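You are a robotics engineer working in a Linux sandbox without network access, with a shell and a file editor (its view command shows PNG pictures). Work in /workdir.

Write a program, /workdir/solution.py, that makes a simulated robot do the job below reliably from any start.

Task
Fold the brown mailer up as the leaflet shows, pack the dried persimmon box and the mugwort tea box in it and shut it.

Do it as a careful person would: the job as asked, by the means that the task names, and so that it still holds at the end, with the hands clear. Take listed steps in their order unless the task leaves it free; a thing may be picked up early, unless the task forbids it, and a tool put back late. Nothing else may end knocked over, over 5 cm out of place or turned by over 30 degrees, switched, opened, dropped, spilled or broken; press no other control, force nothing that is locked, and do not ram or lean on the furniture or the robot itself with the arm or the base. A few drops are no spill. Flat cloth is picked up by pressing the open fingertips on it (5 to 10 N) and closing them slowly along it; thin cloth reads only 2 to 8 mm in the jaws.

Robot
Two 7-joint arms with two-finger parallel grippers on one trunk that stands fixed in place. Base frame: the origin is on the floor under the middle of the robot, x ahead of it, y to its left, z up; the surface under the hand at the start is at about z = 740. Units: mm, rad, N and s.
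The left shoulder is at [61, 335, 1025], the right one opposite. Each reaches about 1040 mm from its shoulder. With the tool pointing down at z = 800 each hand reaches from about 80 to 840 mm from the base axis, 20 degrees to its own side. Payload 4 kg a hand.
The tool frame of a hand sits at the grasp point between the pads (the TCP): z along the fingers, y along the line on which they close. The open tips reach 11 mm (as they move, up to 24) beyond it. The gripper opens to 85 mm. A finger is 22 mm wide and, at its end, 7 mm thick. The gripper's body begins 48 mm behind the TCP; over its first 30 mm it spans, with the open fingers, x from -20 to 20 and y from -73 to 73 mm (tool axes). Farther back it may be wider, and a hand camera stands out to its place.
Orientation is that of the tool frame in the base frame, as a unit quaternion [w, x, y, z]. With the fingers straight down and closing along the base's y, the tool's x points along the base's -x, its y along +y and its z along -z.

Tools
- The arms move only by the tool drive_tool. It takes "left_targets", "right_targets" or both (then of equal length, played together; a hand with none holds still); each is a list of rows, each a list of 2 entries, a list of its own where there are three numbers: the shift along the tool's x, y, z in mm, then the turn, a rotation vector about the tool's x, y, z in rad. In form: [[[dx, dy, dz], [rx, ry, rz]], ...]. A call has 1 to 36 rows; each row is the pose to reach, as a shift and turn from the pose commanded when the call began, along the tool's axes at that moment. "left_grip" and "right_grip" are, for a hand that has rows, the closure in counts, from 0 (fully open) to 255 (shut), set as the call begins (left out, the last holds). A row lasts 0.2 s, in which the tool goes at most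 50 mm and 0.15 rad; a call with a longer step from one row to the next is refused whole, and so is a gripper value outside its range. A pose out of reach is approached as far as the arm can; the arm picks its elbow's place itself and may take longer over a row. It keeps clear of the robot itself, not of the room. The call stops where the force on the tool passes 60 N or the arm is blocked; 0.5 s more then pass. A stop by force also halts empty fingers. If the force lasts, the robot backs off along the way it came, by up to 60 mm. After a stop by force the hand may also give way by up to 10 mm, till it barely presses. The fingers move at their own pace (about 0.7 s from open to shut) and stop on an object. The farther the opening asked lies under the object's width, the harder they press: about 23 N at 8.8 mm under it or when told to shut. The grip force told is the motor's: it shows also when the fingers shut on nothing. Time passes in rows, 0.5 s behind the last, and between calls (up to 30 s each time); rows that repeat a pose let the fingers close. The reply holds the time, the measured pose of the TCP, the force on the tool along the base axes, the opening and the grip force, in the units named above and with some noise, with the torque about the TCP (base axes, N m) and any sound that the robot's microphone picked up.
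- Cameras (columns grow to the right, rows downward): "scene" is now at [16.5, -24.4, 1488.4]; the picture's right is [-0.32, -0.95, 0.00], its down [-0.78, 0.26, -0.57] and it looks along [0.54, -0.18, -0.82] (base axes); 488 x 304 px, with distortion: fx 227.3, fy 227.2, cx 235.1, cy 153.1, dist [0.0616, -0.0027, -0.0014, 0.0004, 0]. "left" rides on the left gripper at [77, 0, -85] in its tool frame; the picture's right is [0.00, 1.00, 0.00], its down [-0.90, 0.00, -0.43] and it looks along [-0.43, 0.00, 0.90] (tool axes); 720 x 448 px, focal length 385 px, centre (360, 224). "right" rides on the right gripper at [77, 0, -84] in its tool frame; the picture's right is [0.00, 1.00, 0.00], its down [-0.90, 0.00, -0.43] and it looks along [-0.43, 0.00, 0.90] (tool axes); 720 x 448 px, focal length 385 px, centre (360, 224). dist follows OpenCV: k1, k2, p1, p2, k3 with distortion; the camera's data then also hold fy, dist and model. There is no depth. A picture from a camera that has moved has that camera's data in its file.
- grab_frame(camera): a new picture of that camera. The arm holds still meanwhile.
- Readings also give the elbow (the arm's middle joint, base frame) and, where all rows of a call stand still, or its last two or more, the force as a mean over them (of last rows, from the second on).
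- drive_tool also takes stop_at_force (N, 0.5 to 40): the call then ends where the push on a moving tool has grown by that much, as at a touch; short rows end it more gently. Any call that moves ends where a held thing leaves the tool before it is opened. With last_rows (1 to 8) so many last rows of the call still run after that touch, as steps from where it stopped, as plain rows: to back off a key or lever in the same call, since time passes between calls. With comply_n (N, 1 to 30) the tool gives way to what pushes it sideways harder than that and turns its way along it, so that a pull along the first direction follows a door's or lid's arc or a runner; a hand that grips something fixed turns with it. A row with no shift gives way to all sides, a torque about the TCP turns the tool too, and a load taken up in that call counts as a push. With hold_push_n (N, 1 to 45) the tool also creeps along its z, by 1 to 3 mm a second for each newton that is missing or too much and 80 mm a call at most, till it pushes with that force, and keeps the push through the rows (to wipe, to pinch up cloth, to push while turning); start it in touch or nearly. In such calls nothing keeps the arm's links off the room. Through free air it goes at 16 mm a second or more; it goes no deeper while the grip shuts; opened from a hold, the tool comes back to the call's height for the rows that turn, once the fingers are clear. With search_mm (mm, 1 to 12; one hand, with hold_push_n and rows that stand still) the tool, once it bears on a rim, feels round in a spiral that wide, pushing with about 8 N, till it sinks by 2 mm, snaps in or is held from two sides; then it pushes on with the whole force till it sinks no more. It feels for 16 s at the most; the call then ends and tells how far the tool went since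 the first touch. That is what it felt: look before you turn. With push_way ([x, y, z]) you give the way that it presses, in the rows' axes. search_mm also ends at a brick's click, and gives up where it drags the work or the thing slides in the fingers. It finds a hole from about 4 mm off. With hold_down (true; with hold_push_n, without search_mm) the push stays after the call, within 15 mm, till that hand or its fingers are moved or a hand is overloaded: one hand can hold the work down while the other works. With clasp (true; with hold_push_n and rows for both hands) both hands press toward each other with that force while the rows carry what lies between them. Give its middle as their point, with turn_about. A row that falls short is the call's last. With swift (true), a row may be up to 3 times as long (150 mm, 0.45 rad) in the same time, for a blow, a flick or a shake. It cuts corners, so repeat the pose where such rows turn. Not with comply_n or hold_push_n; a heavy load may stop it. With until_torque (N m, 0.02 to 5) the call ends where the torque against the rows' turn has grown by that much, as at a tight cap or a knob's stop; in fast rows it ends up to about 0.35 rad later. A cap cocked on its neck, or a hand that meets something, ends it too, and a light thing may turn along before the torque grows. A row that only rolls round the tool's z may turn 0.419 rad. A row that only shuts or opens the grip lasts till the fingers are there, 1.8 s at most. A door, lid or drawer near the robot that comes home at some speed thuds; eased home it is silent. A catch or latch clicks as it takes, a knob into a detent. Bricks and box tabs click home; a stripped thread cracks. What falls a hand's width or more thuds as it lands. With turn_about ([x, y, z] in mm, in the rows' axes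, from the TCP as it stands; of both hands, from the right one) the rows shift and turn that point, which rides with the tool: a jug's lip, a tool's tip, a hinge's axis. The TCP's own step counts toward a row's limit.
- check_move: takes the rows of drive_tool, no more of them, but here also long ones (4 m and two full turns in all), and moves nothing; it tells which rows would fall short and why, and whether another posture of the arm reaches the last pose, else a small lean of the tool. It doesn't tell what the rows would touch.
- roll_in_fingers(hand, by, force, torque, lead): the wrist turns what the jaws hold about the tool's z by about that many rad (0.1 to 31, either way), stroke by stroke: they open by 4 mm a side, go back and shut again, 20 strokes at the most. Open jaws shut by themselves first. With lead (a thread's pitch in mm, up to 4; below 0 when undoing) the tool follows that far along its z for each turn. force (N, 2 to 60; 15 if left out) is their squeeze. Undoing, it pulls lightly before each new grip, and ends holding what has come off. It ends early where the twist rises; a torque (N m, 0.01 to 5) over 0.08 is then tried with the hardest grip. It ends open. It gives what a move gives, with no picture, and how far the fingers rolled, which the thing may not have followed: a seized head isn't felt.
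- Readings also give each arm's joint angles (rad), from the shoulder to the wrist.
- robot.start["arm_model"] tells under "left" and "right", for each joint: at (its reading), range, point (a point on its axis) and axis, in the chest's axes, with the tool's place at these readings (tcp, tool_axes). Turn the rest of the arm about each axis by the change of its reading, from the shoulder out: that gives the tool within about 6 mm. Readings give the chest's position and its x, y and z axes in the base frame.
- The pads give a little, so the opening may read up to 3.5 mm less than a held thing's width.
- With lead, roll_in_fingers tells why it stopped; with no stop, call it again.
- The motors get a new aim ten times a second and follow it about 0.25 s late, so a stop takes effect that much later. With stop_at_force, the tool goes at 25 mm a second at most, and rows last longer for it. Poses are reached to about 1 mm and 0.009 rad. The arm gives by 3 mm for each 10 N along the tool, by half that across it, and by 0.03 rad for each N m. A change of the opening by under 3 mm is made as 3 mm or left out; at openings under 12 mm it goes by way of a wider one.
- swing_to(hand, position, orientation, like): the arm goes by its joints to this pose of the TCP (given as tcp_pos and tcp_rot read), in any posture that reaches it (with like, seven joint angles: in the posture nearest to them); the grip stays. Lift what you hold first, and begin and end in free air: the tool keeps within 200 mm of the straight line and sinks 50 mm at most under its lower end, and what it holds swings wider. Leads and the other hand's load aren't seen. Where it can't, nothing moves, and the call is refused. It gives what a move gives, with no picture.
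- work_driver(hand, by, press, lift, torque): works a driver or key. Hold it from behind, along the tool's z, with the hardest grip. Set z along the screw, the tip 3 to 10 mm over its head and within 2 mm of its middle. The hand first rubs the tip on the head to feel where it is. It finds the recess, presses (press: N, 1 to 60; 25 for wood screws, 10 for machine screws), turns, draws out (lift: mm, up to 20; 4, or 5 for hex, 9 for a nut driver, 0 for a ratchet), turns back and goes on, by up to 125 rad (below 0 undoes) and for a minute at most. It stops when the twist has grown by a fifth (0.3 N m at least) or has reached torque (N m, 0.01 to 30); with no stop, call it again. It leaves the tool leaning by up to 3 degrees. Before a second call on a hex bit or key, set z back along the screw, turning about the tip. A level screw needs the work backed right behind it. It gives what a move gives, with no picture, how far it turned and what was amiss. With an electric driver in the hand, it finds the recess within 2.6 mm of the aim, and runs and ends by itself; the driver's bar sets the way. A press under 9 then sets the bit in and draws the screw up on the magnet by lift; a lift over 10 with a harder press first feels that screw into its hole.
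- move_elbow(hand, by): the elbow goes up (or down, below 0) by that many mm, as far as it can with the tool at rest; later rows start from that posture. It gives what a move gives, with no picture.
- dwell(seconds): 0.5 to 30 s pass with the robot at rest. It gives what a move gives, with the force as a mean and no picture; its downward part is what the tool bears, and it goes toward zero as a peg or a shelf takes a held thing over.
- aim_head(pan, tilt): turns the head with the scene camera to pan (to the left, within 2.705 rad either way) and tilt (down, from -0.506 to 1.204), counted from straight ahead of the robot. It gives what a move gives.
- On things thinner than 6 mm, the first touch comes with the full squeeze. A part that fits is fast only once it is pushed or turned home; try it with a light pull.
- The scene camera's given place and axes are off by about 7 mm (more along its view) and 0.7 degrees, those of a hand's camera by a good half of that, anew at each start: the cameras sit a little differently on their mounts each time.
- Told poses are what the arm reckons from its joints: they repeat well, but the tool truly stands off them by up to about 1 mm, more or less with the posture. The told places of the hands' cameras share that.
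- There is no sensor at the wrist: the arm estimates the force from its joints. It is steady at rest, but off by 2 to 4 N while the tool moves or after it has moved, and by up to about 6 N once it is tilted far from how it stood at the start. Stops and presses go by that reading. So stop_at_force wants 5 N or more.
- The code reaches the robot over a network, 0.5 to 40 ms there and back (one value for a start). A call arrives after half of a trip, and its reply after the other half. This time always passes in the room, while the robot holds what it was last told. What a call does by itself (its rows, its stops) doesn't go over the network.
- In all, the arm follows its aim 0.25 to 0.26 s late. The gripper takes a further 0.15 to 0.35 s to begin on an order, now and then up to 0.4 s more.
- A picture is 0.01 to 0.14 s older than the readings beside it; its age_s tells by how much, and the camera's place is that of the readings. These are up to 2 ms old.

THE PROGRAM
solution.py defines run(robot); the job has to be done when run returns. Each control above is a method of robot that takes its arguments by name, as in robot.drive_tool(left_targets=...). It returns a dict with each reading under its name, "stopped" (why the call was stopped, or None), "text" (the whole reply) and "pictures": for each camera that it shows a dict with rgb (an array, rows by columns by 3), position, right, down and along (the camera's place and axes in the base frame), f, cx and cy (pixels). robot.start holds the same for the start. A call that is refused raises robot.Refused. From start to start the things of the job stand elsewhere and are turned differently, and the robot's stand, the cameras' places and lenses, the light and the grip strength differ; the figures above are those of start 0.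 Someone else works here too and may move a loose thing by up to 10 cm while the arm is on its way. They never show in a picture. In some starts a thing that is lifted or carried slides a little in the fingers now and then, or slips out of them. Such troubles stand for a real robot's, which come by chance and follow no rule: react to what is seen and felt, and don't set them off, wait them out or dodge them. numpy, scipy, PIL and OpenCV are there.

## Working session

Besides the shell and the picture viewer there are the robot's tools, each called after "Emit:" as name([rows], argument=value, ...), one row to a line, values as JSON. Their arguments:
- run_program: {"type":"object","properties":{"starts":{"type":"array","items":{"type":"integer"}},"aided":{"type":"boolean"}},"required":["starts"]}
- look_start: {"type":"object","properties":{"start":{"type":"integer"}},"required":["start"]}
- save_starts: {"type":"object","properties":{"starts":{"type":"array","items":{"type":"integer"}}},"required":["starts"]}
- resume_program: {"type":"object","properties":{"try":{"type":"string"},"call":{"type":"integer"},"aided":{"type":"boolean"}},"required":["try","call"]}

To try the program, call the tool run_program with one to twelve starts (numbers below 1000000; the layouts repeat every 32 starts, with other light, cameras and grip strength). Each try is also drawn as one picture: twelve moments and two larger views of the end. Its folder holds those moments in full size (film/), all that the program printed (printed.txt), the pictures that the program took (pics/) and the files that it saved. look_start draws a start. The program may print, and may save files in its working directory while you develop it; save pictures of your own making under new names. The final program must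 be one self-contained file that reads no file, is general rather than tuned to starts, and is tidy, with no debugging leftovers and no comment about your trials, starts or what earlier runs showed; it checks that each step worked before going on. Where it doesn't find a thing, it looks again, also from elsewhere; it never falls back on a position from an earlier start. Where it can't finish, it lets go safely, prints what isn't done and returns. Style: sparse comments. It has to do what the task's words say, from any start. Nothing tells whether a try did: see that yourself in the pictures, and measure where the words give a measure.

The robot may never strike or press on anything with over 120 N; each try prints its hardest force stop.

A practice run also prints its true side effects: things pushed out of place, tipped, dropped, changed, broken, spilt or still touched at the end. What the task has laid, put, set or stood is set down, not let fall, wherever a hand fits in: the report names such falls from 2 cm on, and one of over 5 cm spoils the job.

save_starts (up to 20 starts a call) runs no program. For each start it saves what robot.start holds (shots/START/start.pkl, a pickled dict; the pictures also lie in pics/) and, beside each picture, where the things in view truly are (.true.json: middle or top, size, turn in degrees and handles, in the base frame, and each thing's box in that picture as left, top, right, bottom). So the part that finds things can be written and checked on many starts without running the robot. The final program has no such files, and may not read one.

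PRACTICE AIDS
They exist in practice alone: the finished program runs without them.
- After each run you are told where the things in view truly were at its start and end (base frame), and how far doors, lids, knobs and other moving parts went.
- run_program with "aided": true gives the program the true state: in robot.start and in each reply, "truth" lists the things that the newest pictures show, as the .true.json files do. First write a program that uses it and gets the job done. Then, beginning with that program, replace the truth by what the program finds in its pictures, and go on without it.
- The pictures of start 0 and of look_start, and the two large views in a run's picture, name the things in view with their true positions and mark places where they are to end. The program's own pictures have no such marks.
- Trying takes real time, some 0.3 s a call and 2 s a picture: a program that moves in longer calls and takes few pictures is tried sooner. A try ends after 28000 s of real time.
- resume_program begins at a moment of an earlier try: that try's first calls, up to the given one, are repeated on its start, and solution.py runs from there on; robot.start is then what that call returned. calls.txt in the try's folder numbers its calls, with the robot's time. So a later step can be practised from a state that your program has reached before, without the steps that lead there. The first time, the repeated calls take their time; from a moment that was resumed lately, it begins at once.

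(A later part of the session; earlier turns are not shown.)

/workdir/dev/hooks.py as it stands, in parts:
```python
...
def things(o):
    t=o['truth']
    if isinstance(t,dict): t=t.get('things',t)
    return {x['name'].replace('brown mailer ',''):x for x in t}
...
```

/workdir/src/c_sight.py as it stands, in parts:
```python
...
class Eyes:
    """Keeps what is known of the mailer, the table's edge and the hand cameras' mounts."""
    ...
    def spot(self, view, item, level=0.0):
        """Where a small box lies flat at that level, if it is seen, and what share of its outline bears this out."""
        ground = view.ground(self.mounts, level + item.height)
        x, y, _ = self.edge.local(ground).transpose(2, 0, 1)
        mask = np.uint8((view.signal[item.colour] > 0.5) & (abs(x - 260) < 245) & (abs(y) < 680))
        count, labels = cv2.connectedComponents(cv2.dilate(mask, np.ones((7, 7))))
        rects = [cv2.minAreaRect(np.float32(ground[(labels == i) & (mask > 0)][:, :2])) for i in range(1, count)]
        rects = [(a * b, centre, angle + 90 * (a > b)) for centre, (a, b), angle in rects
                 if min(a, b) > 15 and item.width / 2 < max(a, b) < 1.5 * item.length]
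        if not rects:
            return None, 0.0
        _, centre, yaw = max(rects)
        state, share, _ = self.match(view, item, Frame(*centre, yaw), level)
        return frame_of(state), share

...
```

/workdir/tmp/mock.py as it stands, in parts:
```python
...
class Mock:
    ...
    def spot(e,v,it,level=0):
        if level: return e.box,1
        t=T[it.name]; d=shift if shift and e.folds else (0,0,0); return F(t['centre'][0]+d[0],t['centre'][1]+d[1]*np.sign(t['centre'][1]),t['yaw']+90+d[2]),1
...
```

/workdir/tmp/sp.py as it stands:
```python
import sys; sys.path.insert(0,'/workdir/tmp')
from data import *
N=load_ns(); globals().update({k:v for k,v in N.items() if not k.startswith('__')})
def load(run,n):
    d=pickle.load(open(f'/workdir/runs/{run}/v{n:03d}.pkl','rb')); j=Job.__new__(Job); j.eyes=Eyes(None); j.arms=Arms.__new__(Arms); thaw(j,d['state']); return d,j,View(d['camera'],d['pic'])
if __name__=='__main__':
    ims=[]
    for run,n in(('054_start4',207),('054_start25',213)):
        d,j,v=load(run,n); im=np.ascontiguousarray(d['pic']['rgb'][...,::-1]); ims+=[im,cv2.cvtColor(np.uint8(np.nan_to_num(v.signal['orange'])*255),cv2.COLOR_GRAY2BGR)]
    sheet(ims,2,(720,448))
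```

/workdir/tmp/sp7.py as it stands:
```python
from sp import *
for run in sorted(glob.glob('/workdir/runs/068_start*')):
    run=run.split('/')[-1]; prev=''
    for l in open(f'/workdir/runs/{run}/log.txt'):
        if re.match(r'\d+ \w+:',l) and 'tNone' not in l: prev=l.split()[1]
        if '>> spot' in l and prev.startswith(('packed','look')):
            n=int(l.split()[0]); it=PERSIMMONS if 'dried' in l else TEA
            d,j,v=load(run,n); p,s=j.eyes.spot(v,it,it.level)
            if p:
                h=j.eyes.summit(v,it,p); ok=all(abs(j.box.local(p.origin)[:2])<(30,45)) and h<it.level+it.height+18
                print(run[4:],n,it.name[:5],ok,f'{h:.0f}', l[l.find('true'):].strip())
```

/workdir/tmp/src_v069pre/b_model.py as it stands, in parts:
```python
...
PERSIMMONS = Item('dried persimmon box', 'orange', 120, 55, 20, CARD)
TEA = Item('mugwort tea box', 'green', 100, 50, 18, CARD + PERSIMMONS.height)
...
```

```bash
cd /workdir; for r in runs/071_start*; do echo -n "${r#runs/071_}: "; grep '>> level' $r/log.txt | awk '{printf "%s%s>%s ", substr($4,1,1), $5, $7}'; echo; done; grep '>> spot\|>> FAIL\|>> NOT' runs/071_start211/log.txt | cut -c1-120; grep -h '>> track' runs/071_start211/log.txt | awk '{printf "%s ", $4 $5 $6}'
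```

```text
start211: l-1.2>-0.4 r-1.2>2.9 r2.9>3.6 l-0.4>-0.4 r3.6>2.5 
start212: l-0.7>-0.7 r0.3>0.1 l-0.7>-0.7 r0.1>0.1 r0.1>0.1 l-0.7>-0.3 r0.1>0.1 
start213: l-0.3>-0.4 r-0.2>0.5 l-0.4>-0.2 r0.5>0.7 r0.7>1.1 l-0.2>0.0 r1.1>0.7 
start214: l-0.5>-0.7 r0.1>-0.4 l-0.7>-0.9 r-0.4>-0.4 r-0.4>-0.3 l-0.9>-0.2 r-0.3>-0.4 
start215: l-0.2>-0.4 r-1.0>-0.4 l-0.4>-0.4 r-0.4>-0.2 l-0.4>-0.4 r-0.2>0.0 r0.0>-0.1 l-0.4>-0.1 r-0.1>-0.3 
start216: l-0.9>-0.4 r-0.2>-0.2 l-0.4>-0.5 r-0.2>-0.2 l-0.5>-0.4 r-0.2>-0.2 r-0.2>-0.1 l-0.4>-0.1 r-0.1>-0.2 
start217: l-0.4>-0.3 r0.4>-0.4 l-0.3>-0.1 r-0.4>-0.4 l-0.1>-0.2 r-0.4>-0.4 r-0.4>-0.3 l-0.2>0.0 r-0.3>-0.4 
start218: l-0.2>-0.5 r-0.1>-0.2 l-0.5>-0.4 r-0.2>-0.3 r-0.3>-0.0 l-0.4>-0.2 r-0.0>-0.2 
start219: l-0.2>-0.7 r-0.7>-0.5 l-0.7>-0.8 r-0.5>-0.4 l-0.8>-0.8 r-0.4>-0.3 r-0.3>-0.2 l-0.8>-0.4 r-0.2>-0.2 
start220: l-0.2>-0.5 r-0.3>-0.7 l-0.5>-0.3 r-0.7>-0.7 r-0.7>-1.0 l-0.3>-0.1 r-1.0>-0.7 
start221: l0.1>-0.3 r0.0>-0.7 l-0.3>-0.2 r-0.7>-0.4 r-0.4>-0.5 l-0.2>-0.1 r-0.5>-0.6 
start222: l0.3>-0.2 r-0.3>-0.3 r-0.3>-0.3 l-0.2>0.1 r-0.3>-0.3 
13 >> spot dried p [679.6, 296.3, 180.1] 0.83 true [680.0, 295.0, 750.0] -90.0 tilt 0
13 >> spot mugwort None 0.00 
13 >> spot mugwort [674.6, -362.4, 176.9] 1.00 true [677.0, -364.0, 749.0] -92.0 tilt 0
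203 >> spot dried p [679.7, 294.9, 0.1] 1.11 true [680.0, 295.0, 750.0] -90.0 tilt 0
205 >> spot dried p [678.9, 294.6, 180.1] 0.89 true [680.0, 295.0, 750.0] -90.0 tilt 0
217 >> spot dried p [512.0, -0.9, 2.7] 1.09 true [513.0, 0.0, 753.0] -87.0 tilt 0
230 >> spot mugwort [675.9, -361.9, 177.7] 0.92 true [677.0, -364.0, 749.0] -92.0 tilt 0
232 >> spot mugwort [675.3, -363.6, 179.2] 0.47 true [677.0, -364.0, 749.0] -92.0 tilt 0
234 >> spot mugwort [675.0, -363.0, 177.6] 0.93 true [677.0, -364.0, 749.0] -92.0 tilt 0
236 >> spot mugwort [675.4, -363.7, 179.2] 0.50 true [677.0, -364.0, 749.0] -92.0 tilt 0
238 >> spot mugwort [675.2, -362.5, 177.6] 0.92 true [677.0, -364.0, 749.0] -92.0 tilt 0
240 >> spot mugwort [675.6, -363.8, 178.9] 0.48 true [677.0, -364.0, 749.0] -92.0 tilt 0
242 >> spot mugwort [675.5, -362.7, 177.5] 0.90 true [677.0, -364.0, 749.0] -92.0 tilt 0
244 >> spot mugwort [676.4, -363.9, 177.7] 0.50 true [677.0, -364.0, 749.0] -92.0 tilt 0
246 >> spot mugwort [675.3, -362.6, 177.6] 0.90 true [677.0, -364.0, 749.0] -92.0 tilt 0
248 >> spot mugwort [675.5, -363.4, 179.3] 0.48 true [677.0, -364.0, 749.0] -92.0 tilt 0
248 >> FAILED the mugwort tea box cannot be got at
262 >> spot mugwort None 0.00 
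262 >> NOT DONE
272 >> spot mugwort [675.8, -362.9, 177.5] 0.92 true [677.0, -364.0, 749.0] -92.0 tilt 0
274 >> spot mugwort [675.2, -363.6, 179.3] 0.50 true [677.0, -364.0, 749.0] -92.0 tilt 0
276 >> spot mugwort [674.9, -362.3, 177.7] 0.92 true [677.0, -364.0, 749.0] -92.0 tilt 0
278 >> spot mugwort [675.4, -363.5, 179.2] 0.47 true [677.0, -364.0, 749.0] -92.0 tilt 0
280 >> spot mugwort [674.8, -362.9, 177.5] 0.92 true [677.0, -364.0, 749.0] -92.0 tilt 0
282 >> spot mugwort [675.8, -363.6, 178.8] 0.48 true [677.0, -364.0, 749.0] -92.0 tilt 0
284 >> spot mugwort [675.5, -362.8, 177.5] 0.93 true [677.0, -364.0, 749.0] -92.0 tilt 0
286 >> spot mugwort [676.2, -364.0, 178.0] 0.50 true [677.0, -364.0, 749.0] -92.0 tilt 0
288 >> spot mugwort [675.4, -362.8, 177.6] 0.93 true [677.0, -364.0, 749.0] -92.0 tilt 0
290 >> spot mugwort [676.5, -363.9, 177.7] 0.50 true [677.0, -364.0, 749.0] -92.0 tilt 0
290 >> FAILED the mugwort tea box cannot be got at
304 >> spot mugwort None 0.00 
304 >> NOT DONE
314 >> spot mugwort [675.5, -363.0, 177.6] 0.93 true [677.0, -364.0, 749.0] -92.0 tilt 0
316 >> spot mugwort [675.4, -363.5, 179.4] 0.47 true [677.0, -364.0, 749.0] -92.0 tilt 0
318 >> spot mugwort [675.1, -362.9, 177.5] 0.92 true [677.0, -364.0, 749.0] -92.0 tilt 0
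320 >> spot mugwort [675.2, -363.2, 179.5] 0.48 true [677.0, -364.0, 749.0] -92.0 tilt 0
322 >> spot mugwort [675.7, -362.8, 177.6] 0.92 true [677.0, -364.0, 749.0] -92.0 tilt 0
324 >> spot mugwort [675.3, -363.2, 178.9] 0.57 true [677.0, -364.0, 749.0] -92.0 tilt 0
336 >> spot mugwort [513.0, -20.6, 2.1] 0.53 true [514.0, -22.0, 772.0] -88.0 tilt 0
Trueerr[-2.2,1.7, Trueerr[-1.3,1.2, Trueerr[-1.7,1.1, Trueerr[-2.2,1.4, Trueerr[-1.9,0.8, Trueerr[-0.3,0.6, Trueerr[-0.8,0.6, Trueerr[-0.7,1.7, Trueerr[-0.2,2.1, Trueerr[-0.4,1.4, Trueerr[-0.5,1.7, Trueerr[-0.8,0.7, Trueerr[-0.8,0.4, Trueerr[-0.2,-0.3, Trueerr[0.2,-0.6, Trueerr[0.5,1.0, Trueerr[0.2,1.3, Trueerr[0.6,1.1, Trueerr[-0.3,1.4, Trueerr[-0.3,1.5, Trueerr[-0.1,1.7, Trueerr[-0.2,1.0, Trueerr[-0.0,1.1, Trueerr[-1.0,-0.5, Trueerr[-1.7,0.1, Trueerr[-1.7,0.6, Trueerr[-0.3,1.3, Trueerr[-0.5,1.1, Trueerr[-0.2,1.0, Trueerr[-0.9,0.7, 
```

```bash
cd /workdir/tmp; cat > sp8.py <<'E'
from sp import *
from multiprocessing import Pool
match=Eyes.match
def one(run):
    out=[]; prev=''
    for l in open(f'/workdir/runs/{run}/log.txt'):
        if re.match(r'\d+ \w+:',l) and 'tNone' not in l: prev=l.split()[1]; pl=l
        if '>> spot' in l and prev.startswith(('approach','find')) and 'true' in l:
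            n=int(l.split()[0]); it=PERSIMMONS if 'dried' in l else TEA
            try: d,j,v=load(run,n)
            except Exception: continue
            T=things(d)[it.name]; r=[]
            for sz in(0,4,8):
                Eyes.match=lambda e,v,i,p,l,**k: match(e,v,i,p,l,**(k or (dict(z=sz) if sz else {})))
                p,s=j.eyes.spot(v,it)
                r+=[s,*(p.origin[:2]-T['centre'][:2]),(p.yaw-T['yaw'])%180-90] if p else [0,0,0,0]
            out.append((run,n,v.position[2]<950,T['tilt'],r))
    return out
runs=[r.split('/')[-1] for r in sorted(glob.glob('/workdir/runs/06[478]_start*')+glob.glob('/workdir/runs/071_start*'))]
with Pool(8) as P: R=sum(P.map(one,runs),[])
for near in(False,True):
    A=np.array([r[4] for r in R if r[2]==near and r[3]==0]); print('near',near,len(A))
    for k in range(3):
        a=A[:,4*k:4*k+4]; print('  share',np.percentile(a[:,0],[0,2,10,50]).round(2),'rms',np.sqrt((a[:,1:]**2).mean(0)).round(2),'max',abs(a[:,1:]).max(0).round(1))
for r in R:
    if r[3] or min(r[4][::4])<0.62: print(r[:4],np.round(r[4],2)[::4])
E
python3 sp8.py | grep -v "start211', [23][0-9][02468], np.True" | cut -c1-150
```

```text
near False 146
  share [0.55 0.81 0.93 1.08] rms [0.96 0.96 0.32] max [3.8 2.9 1.3]
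  share [0.53 0.84 1.03 1.09] rms [1.27 1.47 0.3 ] max [6.2 4.8 1.2]
  share [0.55 0.85 1.03 1.09] rms [1.44 1.71 0.29] max [6.9 7.5 1. ]
near True 136
  share [0.07 0.47 0.67 0.93] rms [1.86 1.09 0.41] max [19.   2.8  1.5]
  share [0.07 1.01 1.03 1.09] rms [1.87 1.47 0.29] max [19.   3.4  1. ]
  share [0.07 1.   1.05 1.09] rms [1.87 1.48 0.29] max [19.   3.4  1. ]
('067_start57', 303, np.False_, 55) [0.25 0.25 0.25]
('067_start57', 338, np.False_, 55) [0.27 0.23 0.25]
('067_start57', 373, np.False_, 54) [0.27 0.27 0.27]
('067_start62', 270, np.False_, 0) [0.55 0.53 0.55]
('067_start63', 249, np.False_, 37) [0.34 0.34 0.34]
('067_start63', 259, np.False_, 37) [0.07 0.06 0.07]
('067_start63', 284, np.False_, 36) [0.34 0.34 0.34]
('067_start63', 294, np.False_, 36) [0.07 0.07 0.09]
('067_start63', 319, np.False_, 36) [0.36 0.34 0.36]
('067_start63', 329, np.False_, 36) [0.09 0.09 0.09]
('067_start64', 236, np.False_, 35) [0.47 0.6  0.56]
('067_start64', 238, np.False_, 35) [0.47 0.54 0.69]
('067_start64', 240, np.False_, 35) [0.63 0.6  0.79]
('067_start64', 242, np.True_, 35) [0.37 0.36 0.4 ]
('067_start64', 244, np.False_, 35) [0.49 0.57 0.67]
('067_start64', 246, np.False_, 35) [0.63 0.56 0.73]
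('067_start64', 248, np.True_, 35) [0.37 0.36 0.39]
('067_start64', 250, np.False_, 34) [0.49 0.51 0.67]
('067_start64', 252, np.False_, 34) [0.63 0.57 0.69]
('067_start64', 254, np.True_, 34) [0.37 0.36 0.37]
('067_start64', 275, np.False_, 33) [0.53 0.56 0.6 ]
('067_start66', 229, np.False_, 34) [0.17 0.19 0.29]
('067_start66', 231, np.False_, 33) [0.5  0.56 0.56]
('067_start66', 233, np.False_, 33) [0.43 0.41 0.49]
('067_start66', 235, np.False_, 33) [0.43 0.41 0.51]
('067_start66', 237, np.False_, 33) [0.47 0.41 0.5 ]
('067_start66', 239, np.False_, 33) [0.41 0.41 0.51]
('067_start66', 241, np.False_, 33) [0.49 0.47 0.63]
('067_start66', 243, np.False_, 33) [0.44 0.44 0.54]
('067_start66', 245, np.False_, 33) [0.49 0.44 0.51]
('067_start66', 247, np.False_, 33) [0.44 0.43 0.51]
('067_start66', 268, np.False_, 33) [0.46 0.41 0.53]
('067_start66', 270, np.False_, 33) [0.5  0.43 0.51]
('067_start66', 272, np.False_, 33) [0.5  0.49 0.54]
('067_start66', 274, np.False_, 33) [0.41 0.46 0.66]
('067_start66', 276, np.False_, 33) [0.49 0.51 0.63]
('067_start66', 278, np.False_, 33) [0.47 0.43 0.56]
('067_start66', 280, np.False_, 33) [0.49 0.43 0.56]
('067_start66', 282, np.False_, 33) [0.47 0.44 0.56]
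('067_start66', 284, np.False_, 33) [0.47 0.47 0.54]
('067_start66', 286, np.False_, 33) [0.51 0.51 0.66]
('067_start66', 307, np.False_, 32) [0.51 0.53 0.64]
('067_start66', 309, np.True_, 32) [0.36 0.29 0.3 ]
('067_start66', 311, np.False_, 32) [0.6  0.61 0.77]
('067_start66', 313, np.True_, 32) [0.09 0.1  0.1 ]
('067_start66', 316, np.False_, 32) [0.46 0.44 0.46]
('067_start66', 318, np.False_, 32) [0.44 0.47 0.54]
('067_start66', 320, np.False_, 32) [0.5  0.5  0.67]
('067_start66', 322, np.False_, 32) [0.51 0.47 0.57]
('067_start66', 324, np.True_, 31) [0.41 0.23 0.2 ]
('067_start66', 327, np.False_, 31) [0.46 0.49 0.53]
('068_start88', 299, np.False_, 41) [0.45 0.47 0.43]
('068_start88', 303, np.False_, 41) [0.73 0.72 0.88]
('071_start221', 209, np.True_, 0) [0.07 0.07 0.07]
```

```bash
cd /workdir; sed -i 's/self.match(view, item, Frame(\*centre, yaw), level)/self.match(view, item, Frame(*centre, yaw), level, z=4)/' src/c_sight.py; grep -n 'self.match' src/c_sight.py; (cd tmp; python3 sp7.py | awk '{print $4, ($NF==0?"flat":"tilt" $NF)}' | sort | uniq -c); cat src/[a-z]_*.py > solution.py; cp solution.py tmp/final_v2.py
```

```text
261:        state, share, _ = self.match(view, item, Frame(*centre, yaw), level, z=4)
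266:        _, share, corners = self.match(view, item, place, item.level, z=15, tilt=20)
      1 False flat
      2 False tilt27
      1 False tilt35
      3 False tilt37
      1 False tilt38
      1 False tilt39
      1 False tilt42
      1 False tilt43
      2 False tilt55
     25 True flat
      1 True tilt22
```

Emit:
run_program(starts=[223,224,225,226,227,228,229,230,231,232,233,234], aided=false)

```text
start 223: the program ran to its end; ended at 785 s after 335 calls; force stops 0; side effects: none; picture: runs/072_start223/film.png
truly, at the start (base frame, mm): brown mailer middle [612.0, -33.0, 741.0], turned -111.0 degrees; dried persimmon box middle [680.0, 295.0, 750.0], turned -90.0 degrees; brown mailer inside top [616.0, -34.0, 743.0], turned -111.0 degrees; mugwort tea box middle [680.0, -375.0, 749.0], turned -90.0 degrees; brown mailer right inner wall middle [540.0, -218.0, 741.0], turned to 0.0 degrees (shut 90.0, open 0.0); brown mailer right wall top middle [553.0, -186.0, 741.0], turned to 0.0 degrees (shut 90.0, open 0.0); brown mailer right outer wall middle [565.0, -154.0, 741.0], turned to -0.0 degrees (shut 90.0, open 0.0); brown mailer right front ear middle [485.0, -113.0, 741.0], turned to -0.0 degrees (shut 90.0, open 0.0); brown mailer right back ear middle [652.0, -178.0, 741.0], turned to 0.0 degrees (shut 90.0, open 0.0); brown mailer left front ear middle [573.0, 113.0, 741.0], turned to -0.0 degrees (shut 90.0, open 0.0); brown mailer right lid wing middle [740.0, -201.0, 741.0], turned to 0.0 degrees (shut 90.0, open 0.0); brown mailer front wall middle [528.0, 0.0, 741.0], turned to 0.0 degrees (shut 90.0, open 0.0); brown mailer back wall middle [697.0, -65.0, 741.0], turned to -0.0 degrees (shut 90.0, open 0.0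); brown mailer left inner wall middle [684.0, 153.0, 741.0], turned to 0.0 degrees (shut 90.0, open 0.0); brown mailer left wall top middle [672.0, 121.0, 741.0], turned to 0.0 degrees (shut 90.0, open 0.0); brown mailer left outer wall middle [659.0, 89.0, 741.0], turned to -0.0 degrees (shut 90.0, open 0.0)
truly, at the end (base frame, mm): brown mailer right wall top middle [526.0, -97.0, 804.0], turned to 90.5 degrees (shut 90.0, open 0.0); brown mailer left wall top middle [515.0, 93.0, 804.0], turned to 91.3 degrees (shut 90.0, open 0.0); brown mailer right outer wall middle [526.0, -100.0, 773.0], turned to 89.6 degrees (shut 90.0, open 0.0); brown mailer left outer wall middle [515.0, 97.0, 773.0], turned to 89.6 degrees (shut 90.0, open 0.0); brown mailer right lid wing middle [525.0, -87.0, 781.0], turned to 94.0 degrees (shut 90.0, open 0.0); brown mailer left lid wing middle [516.0, 83.0, 781.0], turned to 94.8 degrees (shut 90.0, open 0.0); brown mailer right inner wall middle [526.0, -93.0, 773.0], turned to 88.9 degrees (shut 90.0, open 0.0); brown mailer left inner wall middle [515.0, 90.0, 773.0], turned to 88.0 degrees (shut 90.0, open 0.0); brown mailer lid middle [521.0, -2.0, 804.0], turned to 89.6 degrees (shut 90.0, open 0.0); brown mailer tuck flap middle [464.0, -5.0, 775.0], turned to 90.0 degrees (shut 90.0, open 0.0); brown mailer front wall middle [461.0, -5.0, 773.0], turned to 89.4 degrees (shut 90.0, open 0.0); brown mailer back wall middle [579.0, 2.0, 773.0], turned to 90.8 degrees (shut 90.0, open 0.0)
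truly, parts that move: brown mailer right inner wall turns from 90 (shut) to 0 (open) degrees: 0 at the start, 0 to 109.5 on the way, 88.9 at the end; brown mailer right wall top turns from 90 (shut) to 0 (open) degrees: 0 at the start, -0.1 to 98.9 on the way, 90.5 at the end; brown mailer right outer wall turns from 90 (shut) to 0 (open) degrees: -0 at the start, -0.1 to 90.4 on the way, 89.6 at the end; brown mailer right front ear turns from 90 (shut) to 0 (open) degrees: -0 at the start, -0 to 158.9 on the way, 89.5 at the end; brown mailer right back ear turns from 90 (shut) to 0 (open) degrees: 0 at the start, -4.6 to 155.7 on the way, 89.5 at the end; brown mailer left front ear turns from 90 (shut) to 0 (open) degrees: -0 at the start, -0 to 152.7 on the way, 89.5 at the end; brown mailer right lid wing turns from 90 (shut) to 0 (open) degrees: 0 at the start, -28.4 to 165 on the way, 94 at the end; brown mailer front wall turns from 90 (shut) to 0 (open) degrees: 0 at the start, 0 to 132.8 on the way, 89.4 at the end
The mailer is folded up, packed and shut.

start 224: the program ran to its end; ended at 782 s after 325 calls; force stops 0; side effects: none; picture: runs/072_start224/film.png
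truly, at the start (base frame, mm): brown mailer middle [563.0, -145.0, 741.0], turned -92.0 degrees; dried persimmon box middle [677.0, 229.0, 750.0], turned -89.0 degrees; brown mailer inside top [567.0, -145.0, 743.0], turned -92.0 degrees; mugwort tea box middle [677.0, -423.0, 749.0], turned -91.0 degrees; brown mailer right wall top middle [558.0, -310.0, 741.0], turned to 0.0 degrees (shut 90.0, open 0.0); brown mailer right inner wall middle [557.0, -344.0, 741.0], turned to 0.0 degrees (shut 90.0, open 0.0); brown mailer right outer wall middle [559.0, -275.0, 741.0], turned to -0.0 degrees (shut 90.0, open 0.0); brown mailer right front ear middle [470.0, -263.0, 741.0], turned to -0.0 degrees (shut 90.0, open 0.0); brown mailer right back ear middle [649.0, -269.0, 741.0], turned to 0.0 degrees (shut 90.0, open 0.0); brown mailer left inner wall middle [569.0, 54.0, 741.0], turned to 0.0 degrees (shut 90.0, open 0.0); brown mailer left wall top middle [568.0, 20.0, 741.0], turned to 0.0 degrees (shut 90.0, open 0.0); brown mailer left outer wall middle [567.0, -15.0, 741.0], turned to -0.0 degrees (shut 90.0, open 0.0); brown mailer left front ear middle [477.0, -21.0, 741.0], turned to -0.0 degrees (shut 90.0, open 0.0); brown mailer left back ear middle [656.0, -26.0, 741.0], turned to 0.0 degrees (shut 90.0, open 0.0); brown mailer front wall middle [473.0, -142.0, 741.0], turned to 0.0 degrees (shut 90.0, open 0.0); brown mailer right lid wing middle [740.0, -260.0, 741.0], turned to 0.0 degrees (shut 90.0, open 0.0)
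truly, at the end (base frame, mm): brown mailer middle [525.0, -20.0, 741.0], turned -89.0 degrees; brown mailer left wall top middle [522.0, 76.0, 804.0], turned to 91.0 degrees (shut 90.0, open 0.0); brown mailer right wall top middle [527.0, -115.0, 804.0], turned to 90.8 degrees (shut 90.0, open 0.0); brown mailer left outer wall middle [522.0, 79.0, 773.0], turned to 89.6 degrees (shut 90.0, open 0.0); brown mailer right outer wall middle [527.0, -118.0, 773.0], turned to 89.6 degrees (shut 90.0, open 0.0); brown mailer left lid wing middle [523.0, 66.0, 780.0], turned to 94.2 degrees (shut 90.0, open 0.0); brown mailer right lid wing middle [527.0, -105.0, 780.0], turned to 93.8 degrees (shut 90.0, open 0.0); brown mailer left inner wall middle [522.0, 72.0, 773.0], turned to 88.3 degrees (shut 90.0, open 0.0); brown mailer right inner wall middle [527.0, -111.0, 773.0], turned to 88.5 degrees (shut 90.0, open 0.0); brown mailer lid middle [525.0, -19.0, 804.0], turned to 89.9 degrees (shut 90.0, open 0.0); brown mailer tuck flap middle [468.0, -21.0, 775.0], turned to 89.7 degrees (shut 90.0, open 0.0); brown mailer front wall middle [465.0, -21.0, 773.0], turned to 89.4 degrees (shut 90.0, open 0.0); brown mailer back wall middle [583.0, -18.0, 773.0], turned to 90.8 degrees (shut 90.0, open 0.0)
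truly, parts that move: brown mailer right wall top turns from 90 (shut) to 0 (open) degrees: 0 at the start, 0 to 99 on the way, 90.8 at the end; brown mailer right inner wall turns from 90 (shut) to 0 (open) degrees: 0 at the start, 0 to 107.8 on the way, 88.5 at the end; brown mailer right outer wall turns from 90 (shut) to 0 (open) degrees: -0 at the start, -0.1 to 90.4 on the way, 89.6 at the end; brown mailer right front ear turns from 90 (shut) to 0 (open) degrees: -0 at the start, -0 to 156.1 on the way, 89.5 at the end; brown mailer right back ear turns from 90 (shut) to 0 (open) degrees: 0 at the start, -2 to 155.4 on the way, 89.5 at the end; brown mailer left inner wall turns from 90 (shut) to 0 (open) degrees: 0 at the start, 0 to 109.4 on the way, 88.3 at the end; brown mailer left wall top turns from 90 (shut) to 0 (open) degrees: 0 at the start, -0.2 to 98.7 on the way, 91 at the end; brown mailer left outer wall turns from 90 (shut) to 0 (open) degrees: -0 at the start, -0.1 to 90.4 on the way, 89.6 at the end
The mailer is folded up, packed and shut.

start 225: the program ran to its end; ended at 780 s after 321 calls; force stops 0; side effects: none; picture: runs/072_start225/film.png
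truly, at the start (base frame, mm): brown mailer middle [608.0, 72.0, 741.0], turned -121.0 degrees; dried persimmon box middle [676.0, 381.0, 750.0], turned -89.0 degrees; brown mailer inside top [611.0, 70.0, 743.0], turned -121.0 degrees; mugwort tea box middle [678.0, -265.0, 749.0], turned -93.0 degrees; brown mailer left front ear middle [595.0, 222.0, 741.0], turned to -0.0 degrees (shut 90.0, open 0.0); brown mailer right inner wall middle [505.0, -98.0, 741.0], turned to 0.0 degrees (shut 90.0, open 0.0); brown mailer right wall top middle [522.0, -69.0, 741.0], turned to 0.0 degrees (shut 90.0, open 0.0); brown mailer right outer wall middle [541.0, -39.0, 741.0], turned to -0.0 degrees (shut 90.0, open 0.0); brown mailer right back ear middle [621.0, -78.0, 741.0], turned to 0.0 degrees (shut 90.0, open 0.0); brown mailer left wall top middle [693.0, 213.0, 741.0], turned to 0.0 degrees (shut 90.0, open 0.0); brown mailer left outer wall middle [675.0, 183.0, 741.0], turned to -0.0 degrees (shut 90.0, open 0.0); brown mailer left inner wall middle [711.0, 242.0, 741.0], turned to 0.0 degrees (shut 90.0, open 0.0); brown mailer front wall middle [531.0, 119.0, 741.0], turned to 0.0 degrees (shut 90.0, open 0.0); brown mailer right front ear middle [469.0, 15.0, 741.0], turned to -0.0 degrees (shut 90.0, open 0.0); brown mailer right lid wing middle [705.0, -116.0, 741.0], turned to 0.0 degrees (shut 90.0, open 0.0); brown mailer left back ear middle [747.0, 129.0, 741.0], turned to 0.0 degrees (shut 90.0, open 0.0)
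truly, at the end (base frame, mm): brown mailer middle [521.0, 37.0, 741.0], turned -88.0 degrees; brown mailer left wall top middle [517.0, 133.0, 804.0], turned to 91.3 degrees (shut 90.0, open 0.0); brown mailer right wall top middle [524.0, -58.0, 804.0], turned to 90.5 degrees (shut 90.0, open 0.0); brown mailer left outer wall middle [517.0, 136.0, 773.0], turned to 89.6 degrees (shut 90.0, open 0.0); brown mailer right outer wall middle [524.0, -61.0, 773.0], turned to 89.6 degrees (shut 90.0, open 0.0); brown mailer left lid wing middle [518.0, 123.0, 779.0], turned to 93.5 degrees (shut 90.0, open 0.0); brown mailer left inner wall middle [517.0, 129.0, 773.0], turned to 88.1 degrees (shut 90.0, open 0.0); brown mailer right lid wing middle [525.0, -48.0, 779.0], turned to 94.4 degrees (shut 90.0, open 0.0); brown mailer right inner wall middle [524.0, -54.0, 773.0], turned to 88.8 degrees (shut 90.0, open 0.0); brown mailer lid middle [521.0, 37.0, 802.0], turned to 91.3 degrees (shut 90.0, open 0.0); brown mailer front wall middle [461.0, 35.0, 773.0], turned to 89.4 degrees (shut 90.0, open 0.0); brown mailer tuck flap middle [464.0, 35.0, 772.0], turned to 88.2 degrees (shut 90.0, open 0.0); brown mailer back wall middle [579.0, 40.0, 773.0], turned to 91.0 degrees (shut 90.0, open 0.0)
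truly, parts that move: brown mailer left front ear turns from 90 (shut) to 0 (open) degrees: -0 at the start, -0 to 155.7 on the way, 89.5 at the end; brown mailer right inner wall turns from 90 (shut) to 0 (open) degrees: 0 at the start, 0 to 109.6 on the way, 88.8 at the end; brown mailer right wall top turns from 90 (shut) to 0 (open) degrees: 0 at the start, -0.2 to 99.3 on the way, 90.5 at the end; brown mailer right outer wall turns from 90 (shut) to 0 (open) degrees: -0 at the start, -0.1 to 90.4 on the way, 89.6 at the end; brown mailer right back ear turns from 90 (shut) to 0 (open) degrees: 0 at the start, -1.7 to 154.8 on the way, 89.5 at the end; brown mailer left wall top turns from 90 (shut) to 0 (open) degrees: 0 at the start, -0.3 to 99.1 on the way, 91.3 at the end; brown mailer left outer wall turns from 90 (shut) to 0 (open) degrees: -0 at the start, -0.1 to 90.4 on the way, 89.6 at the end; brown mailer left inner wall turns from 90 (shut) to 0 (open) degrees: 0 at the start, 0 to 110.1 on the way, 88.1 at the end
The mailer is folded up, packed and shut.

start 226: the program ran to its end; ended at 758 s after 316 calls; force stops 0; side effects: none; picture: runs/072_start226/film.png
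truly, at the start (base frame, mm): brown mailer middle [534.0, -104.0, 741.0], turned -72.0 degrees; dried persimmon box middle [680.0, 245.0, 750.0], turned -90.0 degrees; brown mailer inside top [537.0, -103.0, 743.0], turned -72.0 degrees; mugwort tea box middle [680.0, -425.0, 749.0], turned -90.0 degrees; brown mailer right inner wall middle [596.0, -293.0, 741.0], turned to 0.0 degrees (shut 90.0, open 0.0); brown mailer right wall top middle [586.0, -260.0, 741.0], turned to 0.0 degrees (shut 90.0, open 0.0); brown mailer right front ear middle [487.0, -247.0, 741.0], turned to -0.0 degrees (shut 90.0, open 0.0); brown mailer right outer wall middle [575.0, -227.0, 741.0], turned to -0.0 degrees (shut 90.0, open 0.0); brown mailer left inner wall middle [471.0, 85.0, 741.0], turned to 0.0 degrees (shut 90.0, open 0.0); brown mailer left wall top middle [482.0, 53.0, 741.0], turned to 0.0 degrees (shut 90.0, open 0.0); brown mailer left outer wall middle [493.0, 19.0, 741.0], turned to -0.0 degrees (shut 90.0, open 0.0); brown mailer left front ear middle [411.0, -17.0, 741.0], turned to -0.0 degrees (shut 90.0, open 0.0); brown mailer left back ear middle [580.0, 39.0, 741.0], turned to 0.0 degrees (shut 90.0, open 0.0); brown mailer right back ear middle [656.0, -191.0, 741.0], turned to 0.0 degrees (shut 90.0, open 0.0); brown mailer front wall middle [448.0, -132.0, 741.0], turned to 0.0 degrees (shut 90.0, open 0.0); brown mailer left lid wing middle [670.0, 57.0, 741.0], turned to 0.0 degrees (shut 90.0, open 0.0)
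truly, at the end (base frame, mm): brown mailer middle [524.0, -5.0, 741.0], turned -88.0 degrees; brown mailer left wall top middle [522.0, 90.0, 804.0], turned to 91.0 degrees (shut 90.0, open 0.0); brown mailer right wall top middle [527.0, -100.0, 804.0], turned to 90.5 degrees (shut 90.0, open 0.0); brown mailer left outer wall middle [522.0, 93.0, 773.0], turned to 89.6 degrees (shut 90.0, open 0.0); brown mailer right outer wall middle [527.0, -104.0, 773.0], turned to 89.6 degrees (shut 90.0, open 0.0); brown mailer left lid wing middle [522.0, 79.0, 781.0], turned to 96.7 degrees (shut 90.0, open 0.0); brown mailer right lid wing middle [527.0, -89.0, 781.0], turned to 97.4 degrees (shut 90.0, open 0.0); brown mailer left inner wall middle [522.0, 86.0, 773.0], turned to 88.4 degrees (shut 90.0, open 0.0); brown mailer lid middle [525.0, -5.0, 805.0], turned to 89.2 degrees (shut 90.0, open 0.0); brown mailer tuck flap middle [468.0, -7.0, 776.0], turned to 90.5 degrees (shut 90.0, open 0.0); brown mailer front wall middle [465.0, -7.0, 773.0], turned to 89.4 degrees (shut 90.0, open 0.0); brown mailer back wall middle [583.0, -4.0, 773.0], turned to 90.8 degrees (shut 90.0, open 0.0)
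truly, parts that move: brown mailer right inner wall turns from 90 (shut) to 0 (open) degrees: 0 at the start, 0 to 107.9 on the way, 88.8 at the end; brown mailer right wall top turns from 90 (shut) to 0 (open) degrees: 0 at the start, 0 to 98.9 on the way, 90.5 at the end; brown mailer right front ear turns from 90 (shut) to 0 (open) degrees: -0 at the start, -0 to 154.8 on the way, 89.5 at the end; brown mailer right outer wall turns from 90 (shut) to 0 (open) degrees: -0 at the start, -0.1 to 90.4 on the way, 89.6 at the end; brown mailer left inner wall turns from 90 (shut) to 0 (open) degrees: 0 at the start, 0 to 110 on the way, 88.4 at the end; brown mailer left wall top turns from 90 (shut) to 0 (open) degrees: 0 at the start, -0.2 to 98.7 on the way, 91 at the end; brown mailer left outer wall turns from 90 (shut) to 0 (open) degrees: -0 at the start, -0.1 to 90.4 on the way, 89.6 at the end; brown mailer left front ear turns from 90 (shut) to 0 (open) degrees: -0 at the start, -0 to 154.1 on the way, 89.5 at the end
The mailer is folded up, packed and shut.

start 227: the program ran to its end; ended at 822 s after 349 calls; force stops 0; side effects: none; picture: runs/072_start227/film.png
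truly, at the start (base frame, mm): brown mailer middle [618.0, -201.0, 741.0], turned -72.0 degrees; dried persimmon box middle [730.0, 195.0, 750.0], turned -90.0 degrees; brown mailer inside top [622.0, -200.0, 743.0], turned -72.0 degrees; mugwort tea box middle [730.0, -475.0, 749.0], turned -90.0 degrees; brown mailer right front ear middle [571.0, -344.0, 741.0], turned to -0.0 degrees (shut 90.0, open 0.0); brown mailer right inner wall middle [679.0, -391.0, 741.0], turned to 0.0 degrees (shut 90.0, open 0.0); brown mailer right wall top middle [669.0, -358.0, 741.0], turned to 0.0 degrees (shut 90.0, open 0.0); brown mailer right outer wall middle [658.0, -325.0, 741.0], turned to -0.0 degrees (shut 90.0, open 0.0); brown mailer front wall middle [532.0, -229.0, 741.0], turned to 0.0 degrees (shut 90.0, open 0.0); brown mailer right back ear middle [740.0, -289.0, 741.0], turned to 0.0 degrees (shut 90.0, open 0.0); brown mailer back wall middle [704.0, -173.0, 741.0], turned to -0.0 degrees (shut 90.0, open 0.0); brown mailer left front ear middle [496.0, -114.0, 741.0], turned to -0.0 degrees (shut 90.0, open 0.0); brown mailer right lid wing middle [823.0, -250.0, 741.0], turned to 0.0 degrees (shut 90.0, open 0.0)
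truly, at the end (base frame, mm): brown mailer left wall top middle [572.0, 35.0, 804.0], turned to 91.1 degrees (shut 90.0, open 0.0); brown mailer right wall top middle [577.0, -155.0, 804.0], turned to 90.7 degrees (shut 90.0, open 0.0); brown mailer right outer wall middle [577.0, -158.0, 773.0], turned to 89.6 degrees (shut 90.0, open 0.0); brown mailer left outer wall middle [572.0, 39.0, 773.0], turned to 89.6 degrees (shut 90.0, open 0.0); brown mailer right lid wing middle [577.0, -145.0, 780.0], turned to 94.7 degrees (shut 90.0, open 0.0); brown mailer left lid wing middle [572.0, 25.0, 780.0], turned to 95.6 degrees (shut 90.0, open 0.0); brown mailer right inner wall middle [577.0, -151.0, 773.0], turned to 88.6 degrees (shut 90.0, open 0.0); brown mailer left inner wall middle [572.0, 32.0, 773.0], turned to 88.3 degrees (shut 90.0, open 0.0); brown mailer lid middle [575.0, -60.0, 803.0], turned to 90.1 degrees (shut 90.0, open 0.0); brown mailer tuck flap middle [518.0, -62.0, 774.0], turned to 89.5 degrees (shut 90.0, open 0.0); brown mailer front wall middle [515.0, -62.0, 773.0], turned to 89.4 degrees (shut 90.0, open 0.0); brown mailer back wall middle [633.0, -58.0, 773.0], turned to 90.9 degrees (shut 90.0, open 0.0)
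truly, parts that move: brown mailer right front ear turns from 90 (shut) to 0 (open) degrees: -0 at the start, -0 to 156.2 on the way, 89.5 at the end; brown mailer right inner wall turns from 90 (shut) to 0 (open) degrees: 0 at the start, 0 to 109.2 on the way, 88.6 at the end; brown mailer right wall top turns from 90 (shut) to 0 (open) degrees: 0 at the start, 0 to 98.9 on the way, 90.7 at the end; brown mailer right outer wall turns from 90 (shut) to 0 (open) degrees: -0 at the start, -0.1 to 90.4 on the way, 89.6 at the end; brown mailer front wall turns from 90 (shut) to 0 (open) degrees: 0 at the start, 0 to 128.8 on the way, 89.4 at the end; brown mailer right back ear turns from 90 (shut) to 0 (open) degrees: 0 at the start, -4.1 to 155.5 on the way, 89.5 at the end; brown mailer back wall turns from 90 (shut) to 0 (open) degrees: -0 at the start, -0 to 136.7 on the way, 90.9 at the end; brown mailer left front ear turns from 90 (shut) to 0 (open) degrees: -0 at the start, -0 to 150.8 on the way, 89.5 at the end
The mailer is folded up, packed and shut.

start 228: the program ran to its end; ended at 764 s after 321 calls; force stops 0; side effects: none; picture: runs/072_start228/film.png
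truly, at the start (base frame, mm): brown mailer middle [569.0, -168.0, 741.0], turned -45.0 degrees; dried persimmon box middle [643.0, 215.0, 750.0], turned -99.0 degrees; brown mailer inside top [572.0, -166.0, 743.0], turned -45.0 degrees; mugwort tea box middle [680.0, -475.0, 749.0], turned -90.0 degrees; brown mailer front wall middle [506.0, -232.0, 741.0], turned to 0.0 degrees (shut 90.0, open 0.0); brown mailer right front ear middle [592.0, -317.0, 741.0], turned to -0.0 degrees (shut 90.0, open 0.0); brown mailer left lid wing middle [618.0, 37.0, 741.0], turned to 0.0 degrees (shut 90.0, open 0.0); brown mailer left back ear middle [546.0, -20.0, 741.0], turned to 0.0 degrees (shut 90.0, open 0.0); brown mailer right outer wall middle [661.0, -260.0, 741.0], turned to -0.0 degrees (shut 90.0, open 0.0); brown mailer left front ear middle [420.0, -146.0, 741.0], turned to -0.0 degrees (shut 90.0, open 0.0); brown mailer right wall top middle [686.0, -285.0, 741.0], turned to 0.0 degrees (shut 90.0, open 0.0); brown mailer left inner wall middle [428.0, -28.0, 741.0], turned to 0.0 degrees (shut 90.0, open 0.0); brown mailer left wall top middle [452.0, -52.0, 741.0], turned to 0.0 degrees (shut 90.0, open 0.0); brown mailer right inner wall middle [710.0, -309.0, 741.0], turned to 0.0 degrees (shut 90.0, open 0.0); brown mailer left outer wall middle [477.0, -77.0, 741.0], turned to -0.0 degrees (shut 90.0, open 0.0); brown mailer back wall middle [633.0, -104.0, 741.0], turned to -0.0 degrees (shut 90.0, open 0.0)
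truly, at the end (base frame, mm): brown mailer middle [522.0, -36.0, 741.0], turned -86.0 degrees; brown mailer left wall top middle [515.0, 59.0, 804.0], turned to 91.4 degrees (shut 90.0, open 0.0); brown mailer right wall top middle [530.0, -131.0, 804.0], turned to 90.6 degrees (shut 90.0, open 0.0); brown mailer left outer wall middle [515.0, 62.0, 773.0], turned to 89.6 degrees (shut 90.0, open 0.0); brown mailer right outer wall middle [530.0, -135.0, 773.0], turned to 89.6 degrees (shut 90.0, open 0.0); brown mailer left lid wing middle [516.0, 49.0, 780.0], turned to 93.9 degrees (shut 90.0, open 0.0); brown mailer right lid wing middle [529.0, -122.0, 780.0], turned to 93.7 degrees (shut 90.0, open 0.0); brown mailer left inner wall middle [515.0, 55.0, 773.0], turned to 87.9 degrees (shut 90.0, open 0.0); brown mailer right inner wall middle [529.0, -127.0, 773.0], turned to 88.7 degrees (shut 90.0, open 0.0); brown mailer lid middle [523.0, -36.0, 804.0], turned to 89.9 degrees (shut 90.0, open 0.0); brown mailer tuck flap middle [466.0, -41.0, 775.0], turned to 89.7 degrees (shut 90.0, open 0.0); brown mailer front wall middle [463.0, -41.0, 773.0], turned to 89.4 degrees (shut 90.0, open 0.0); brown mailer back wall middle [581.0, -32.0, 773.0], turned to 90.8 degrees (shut 90.0, open 0.0)
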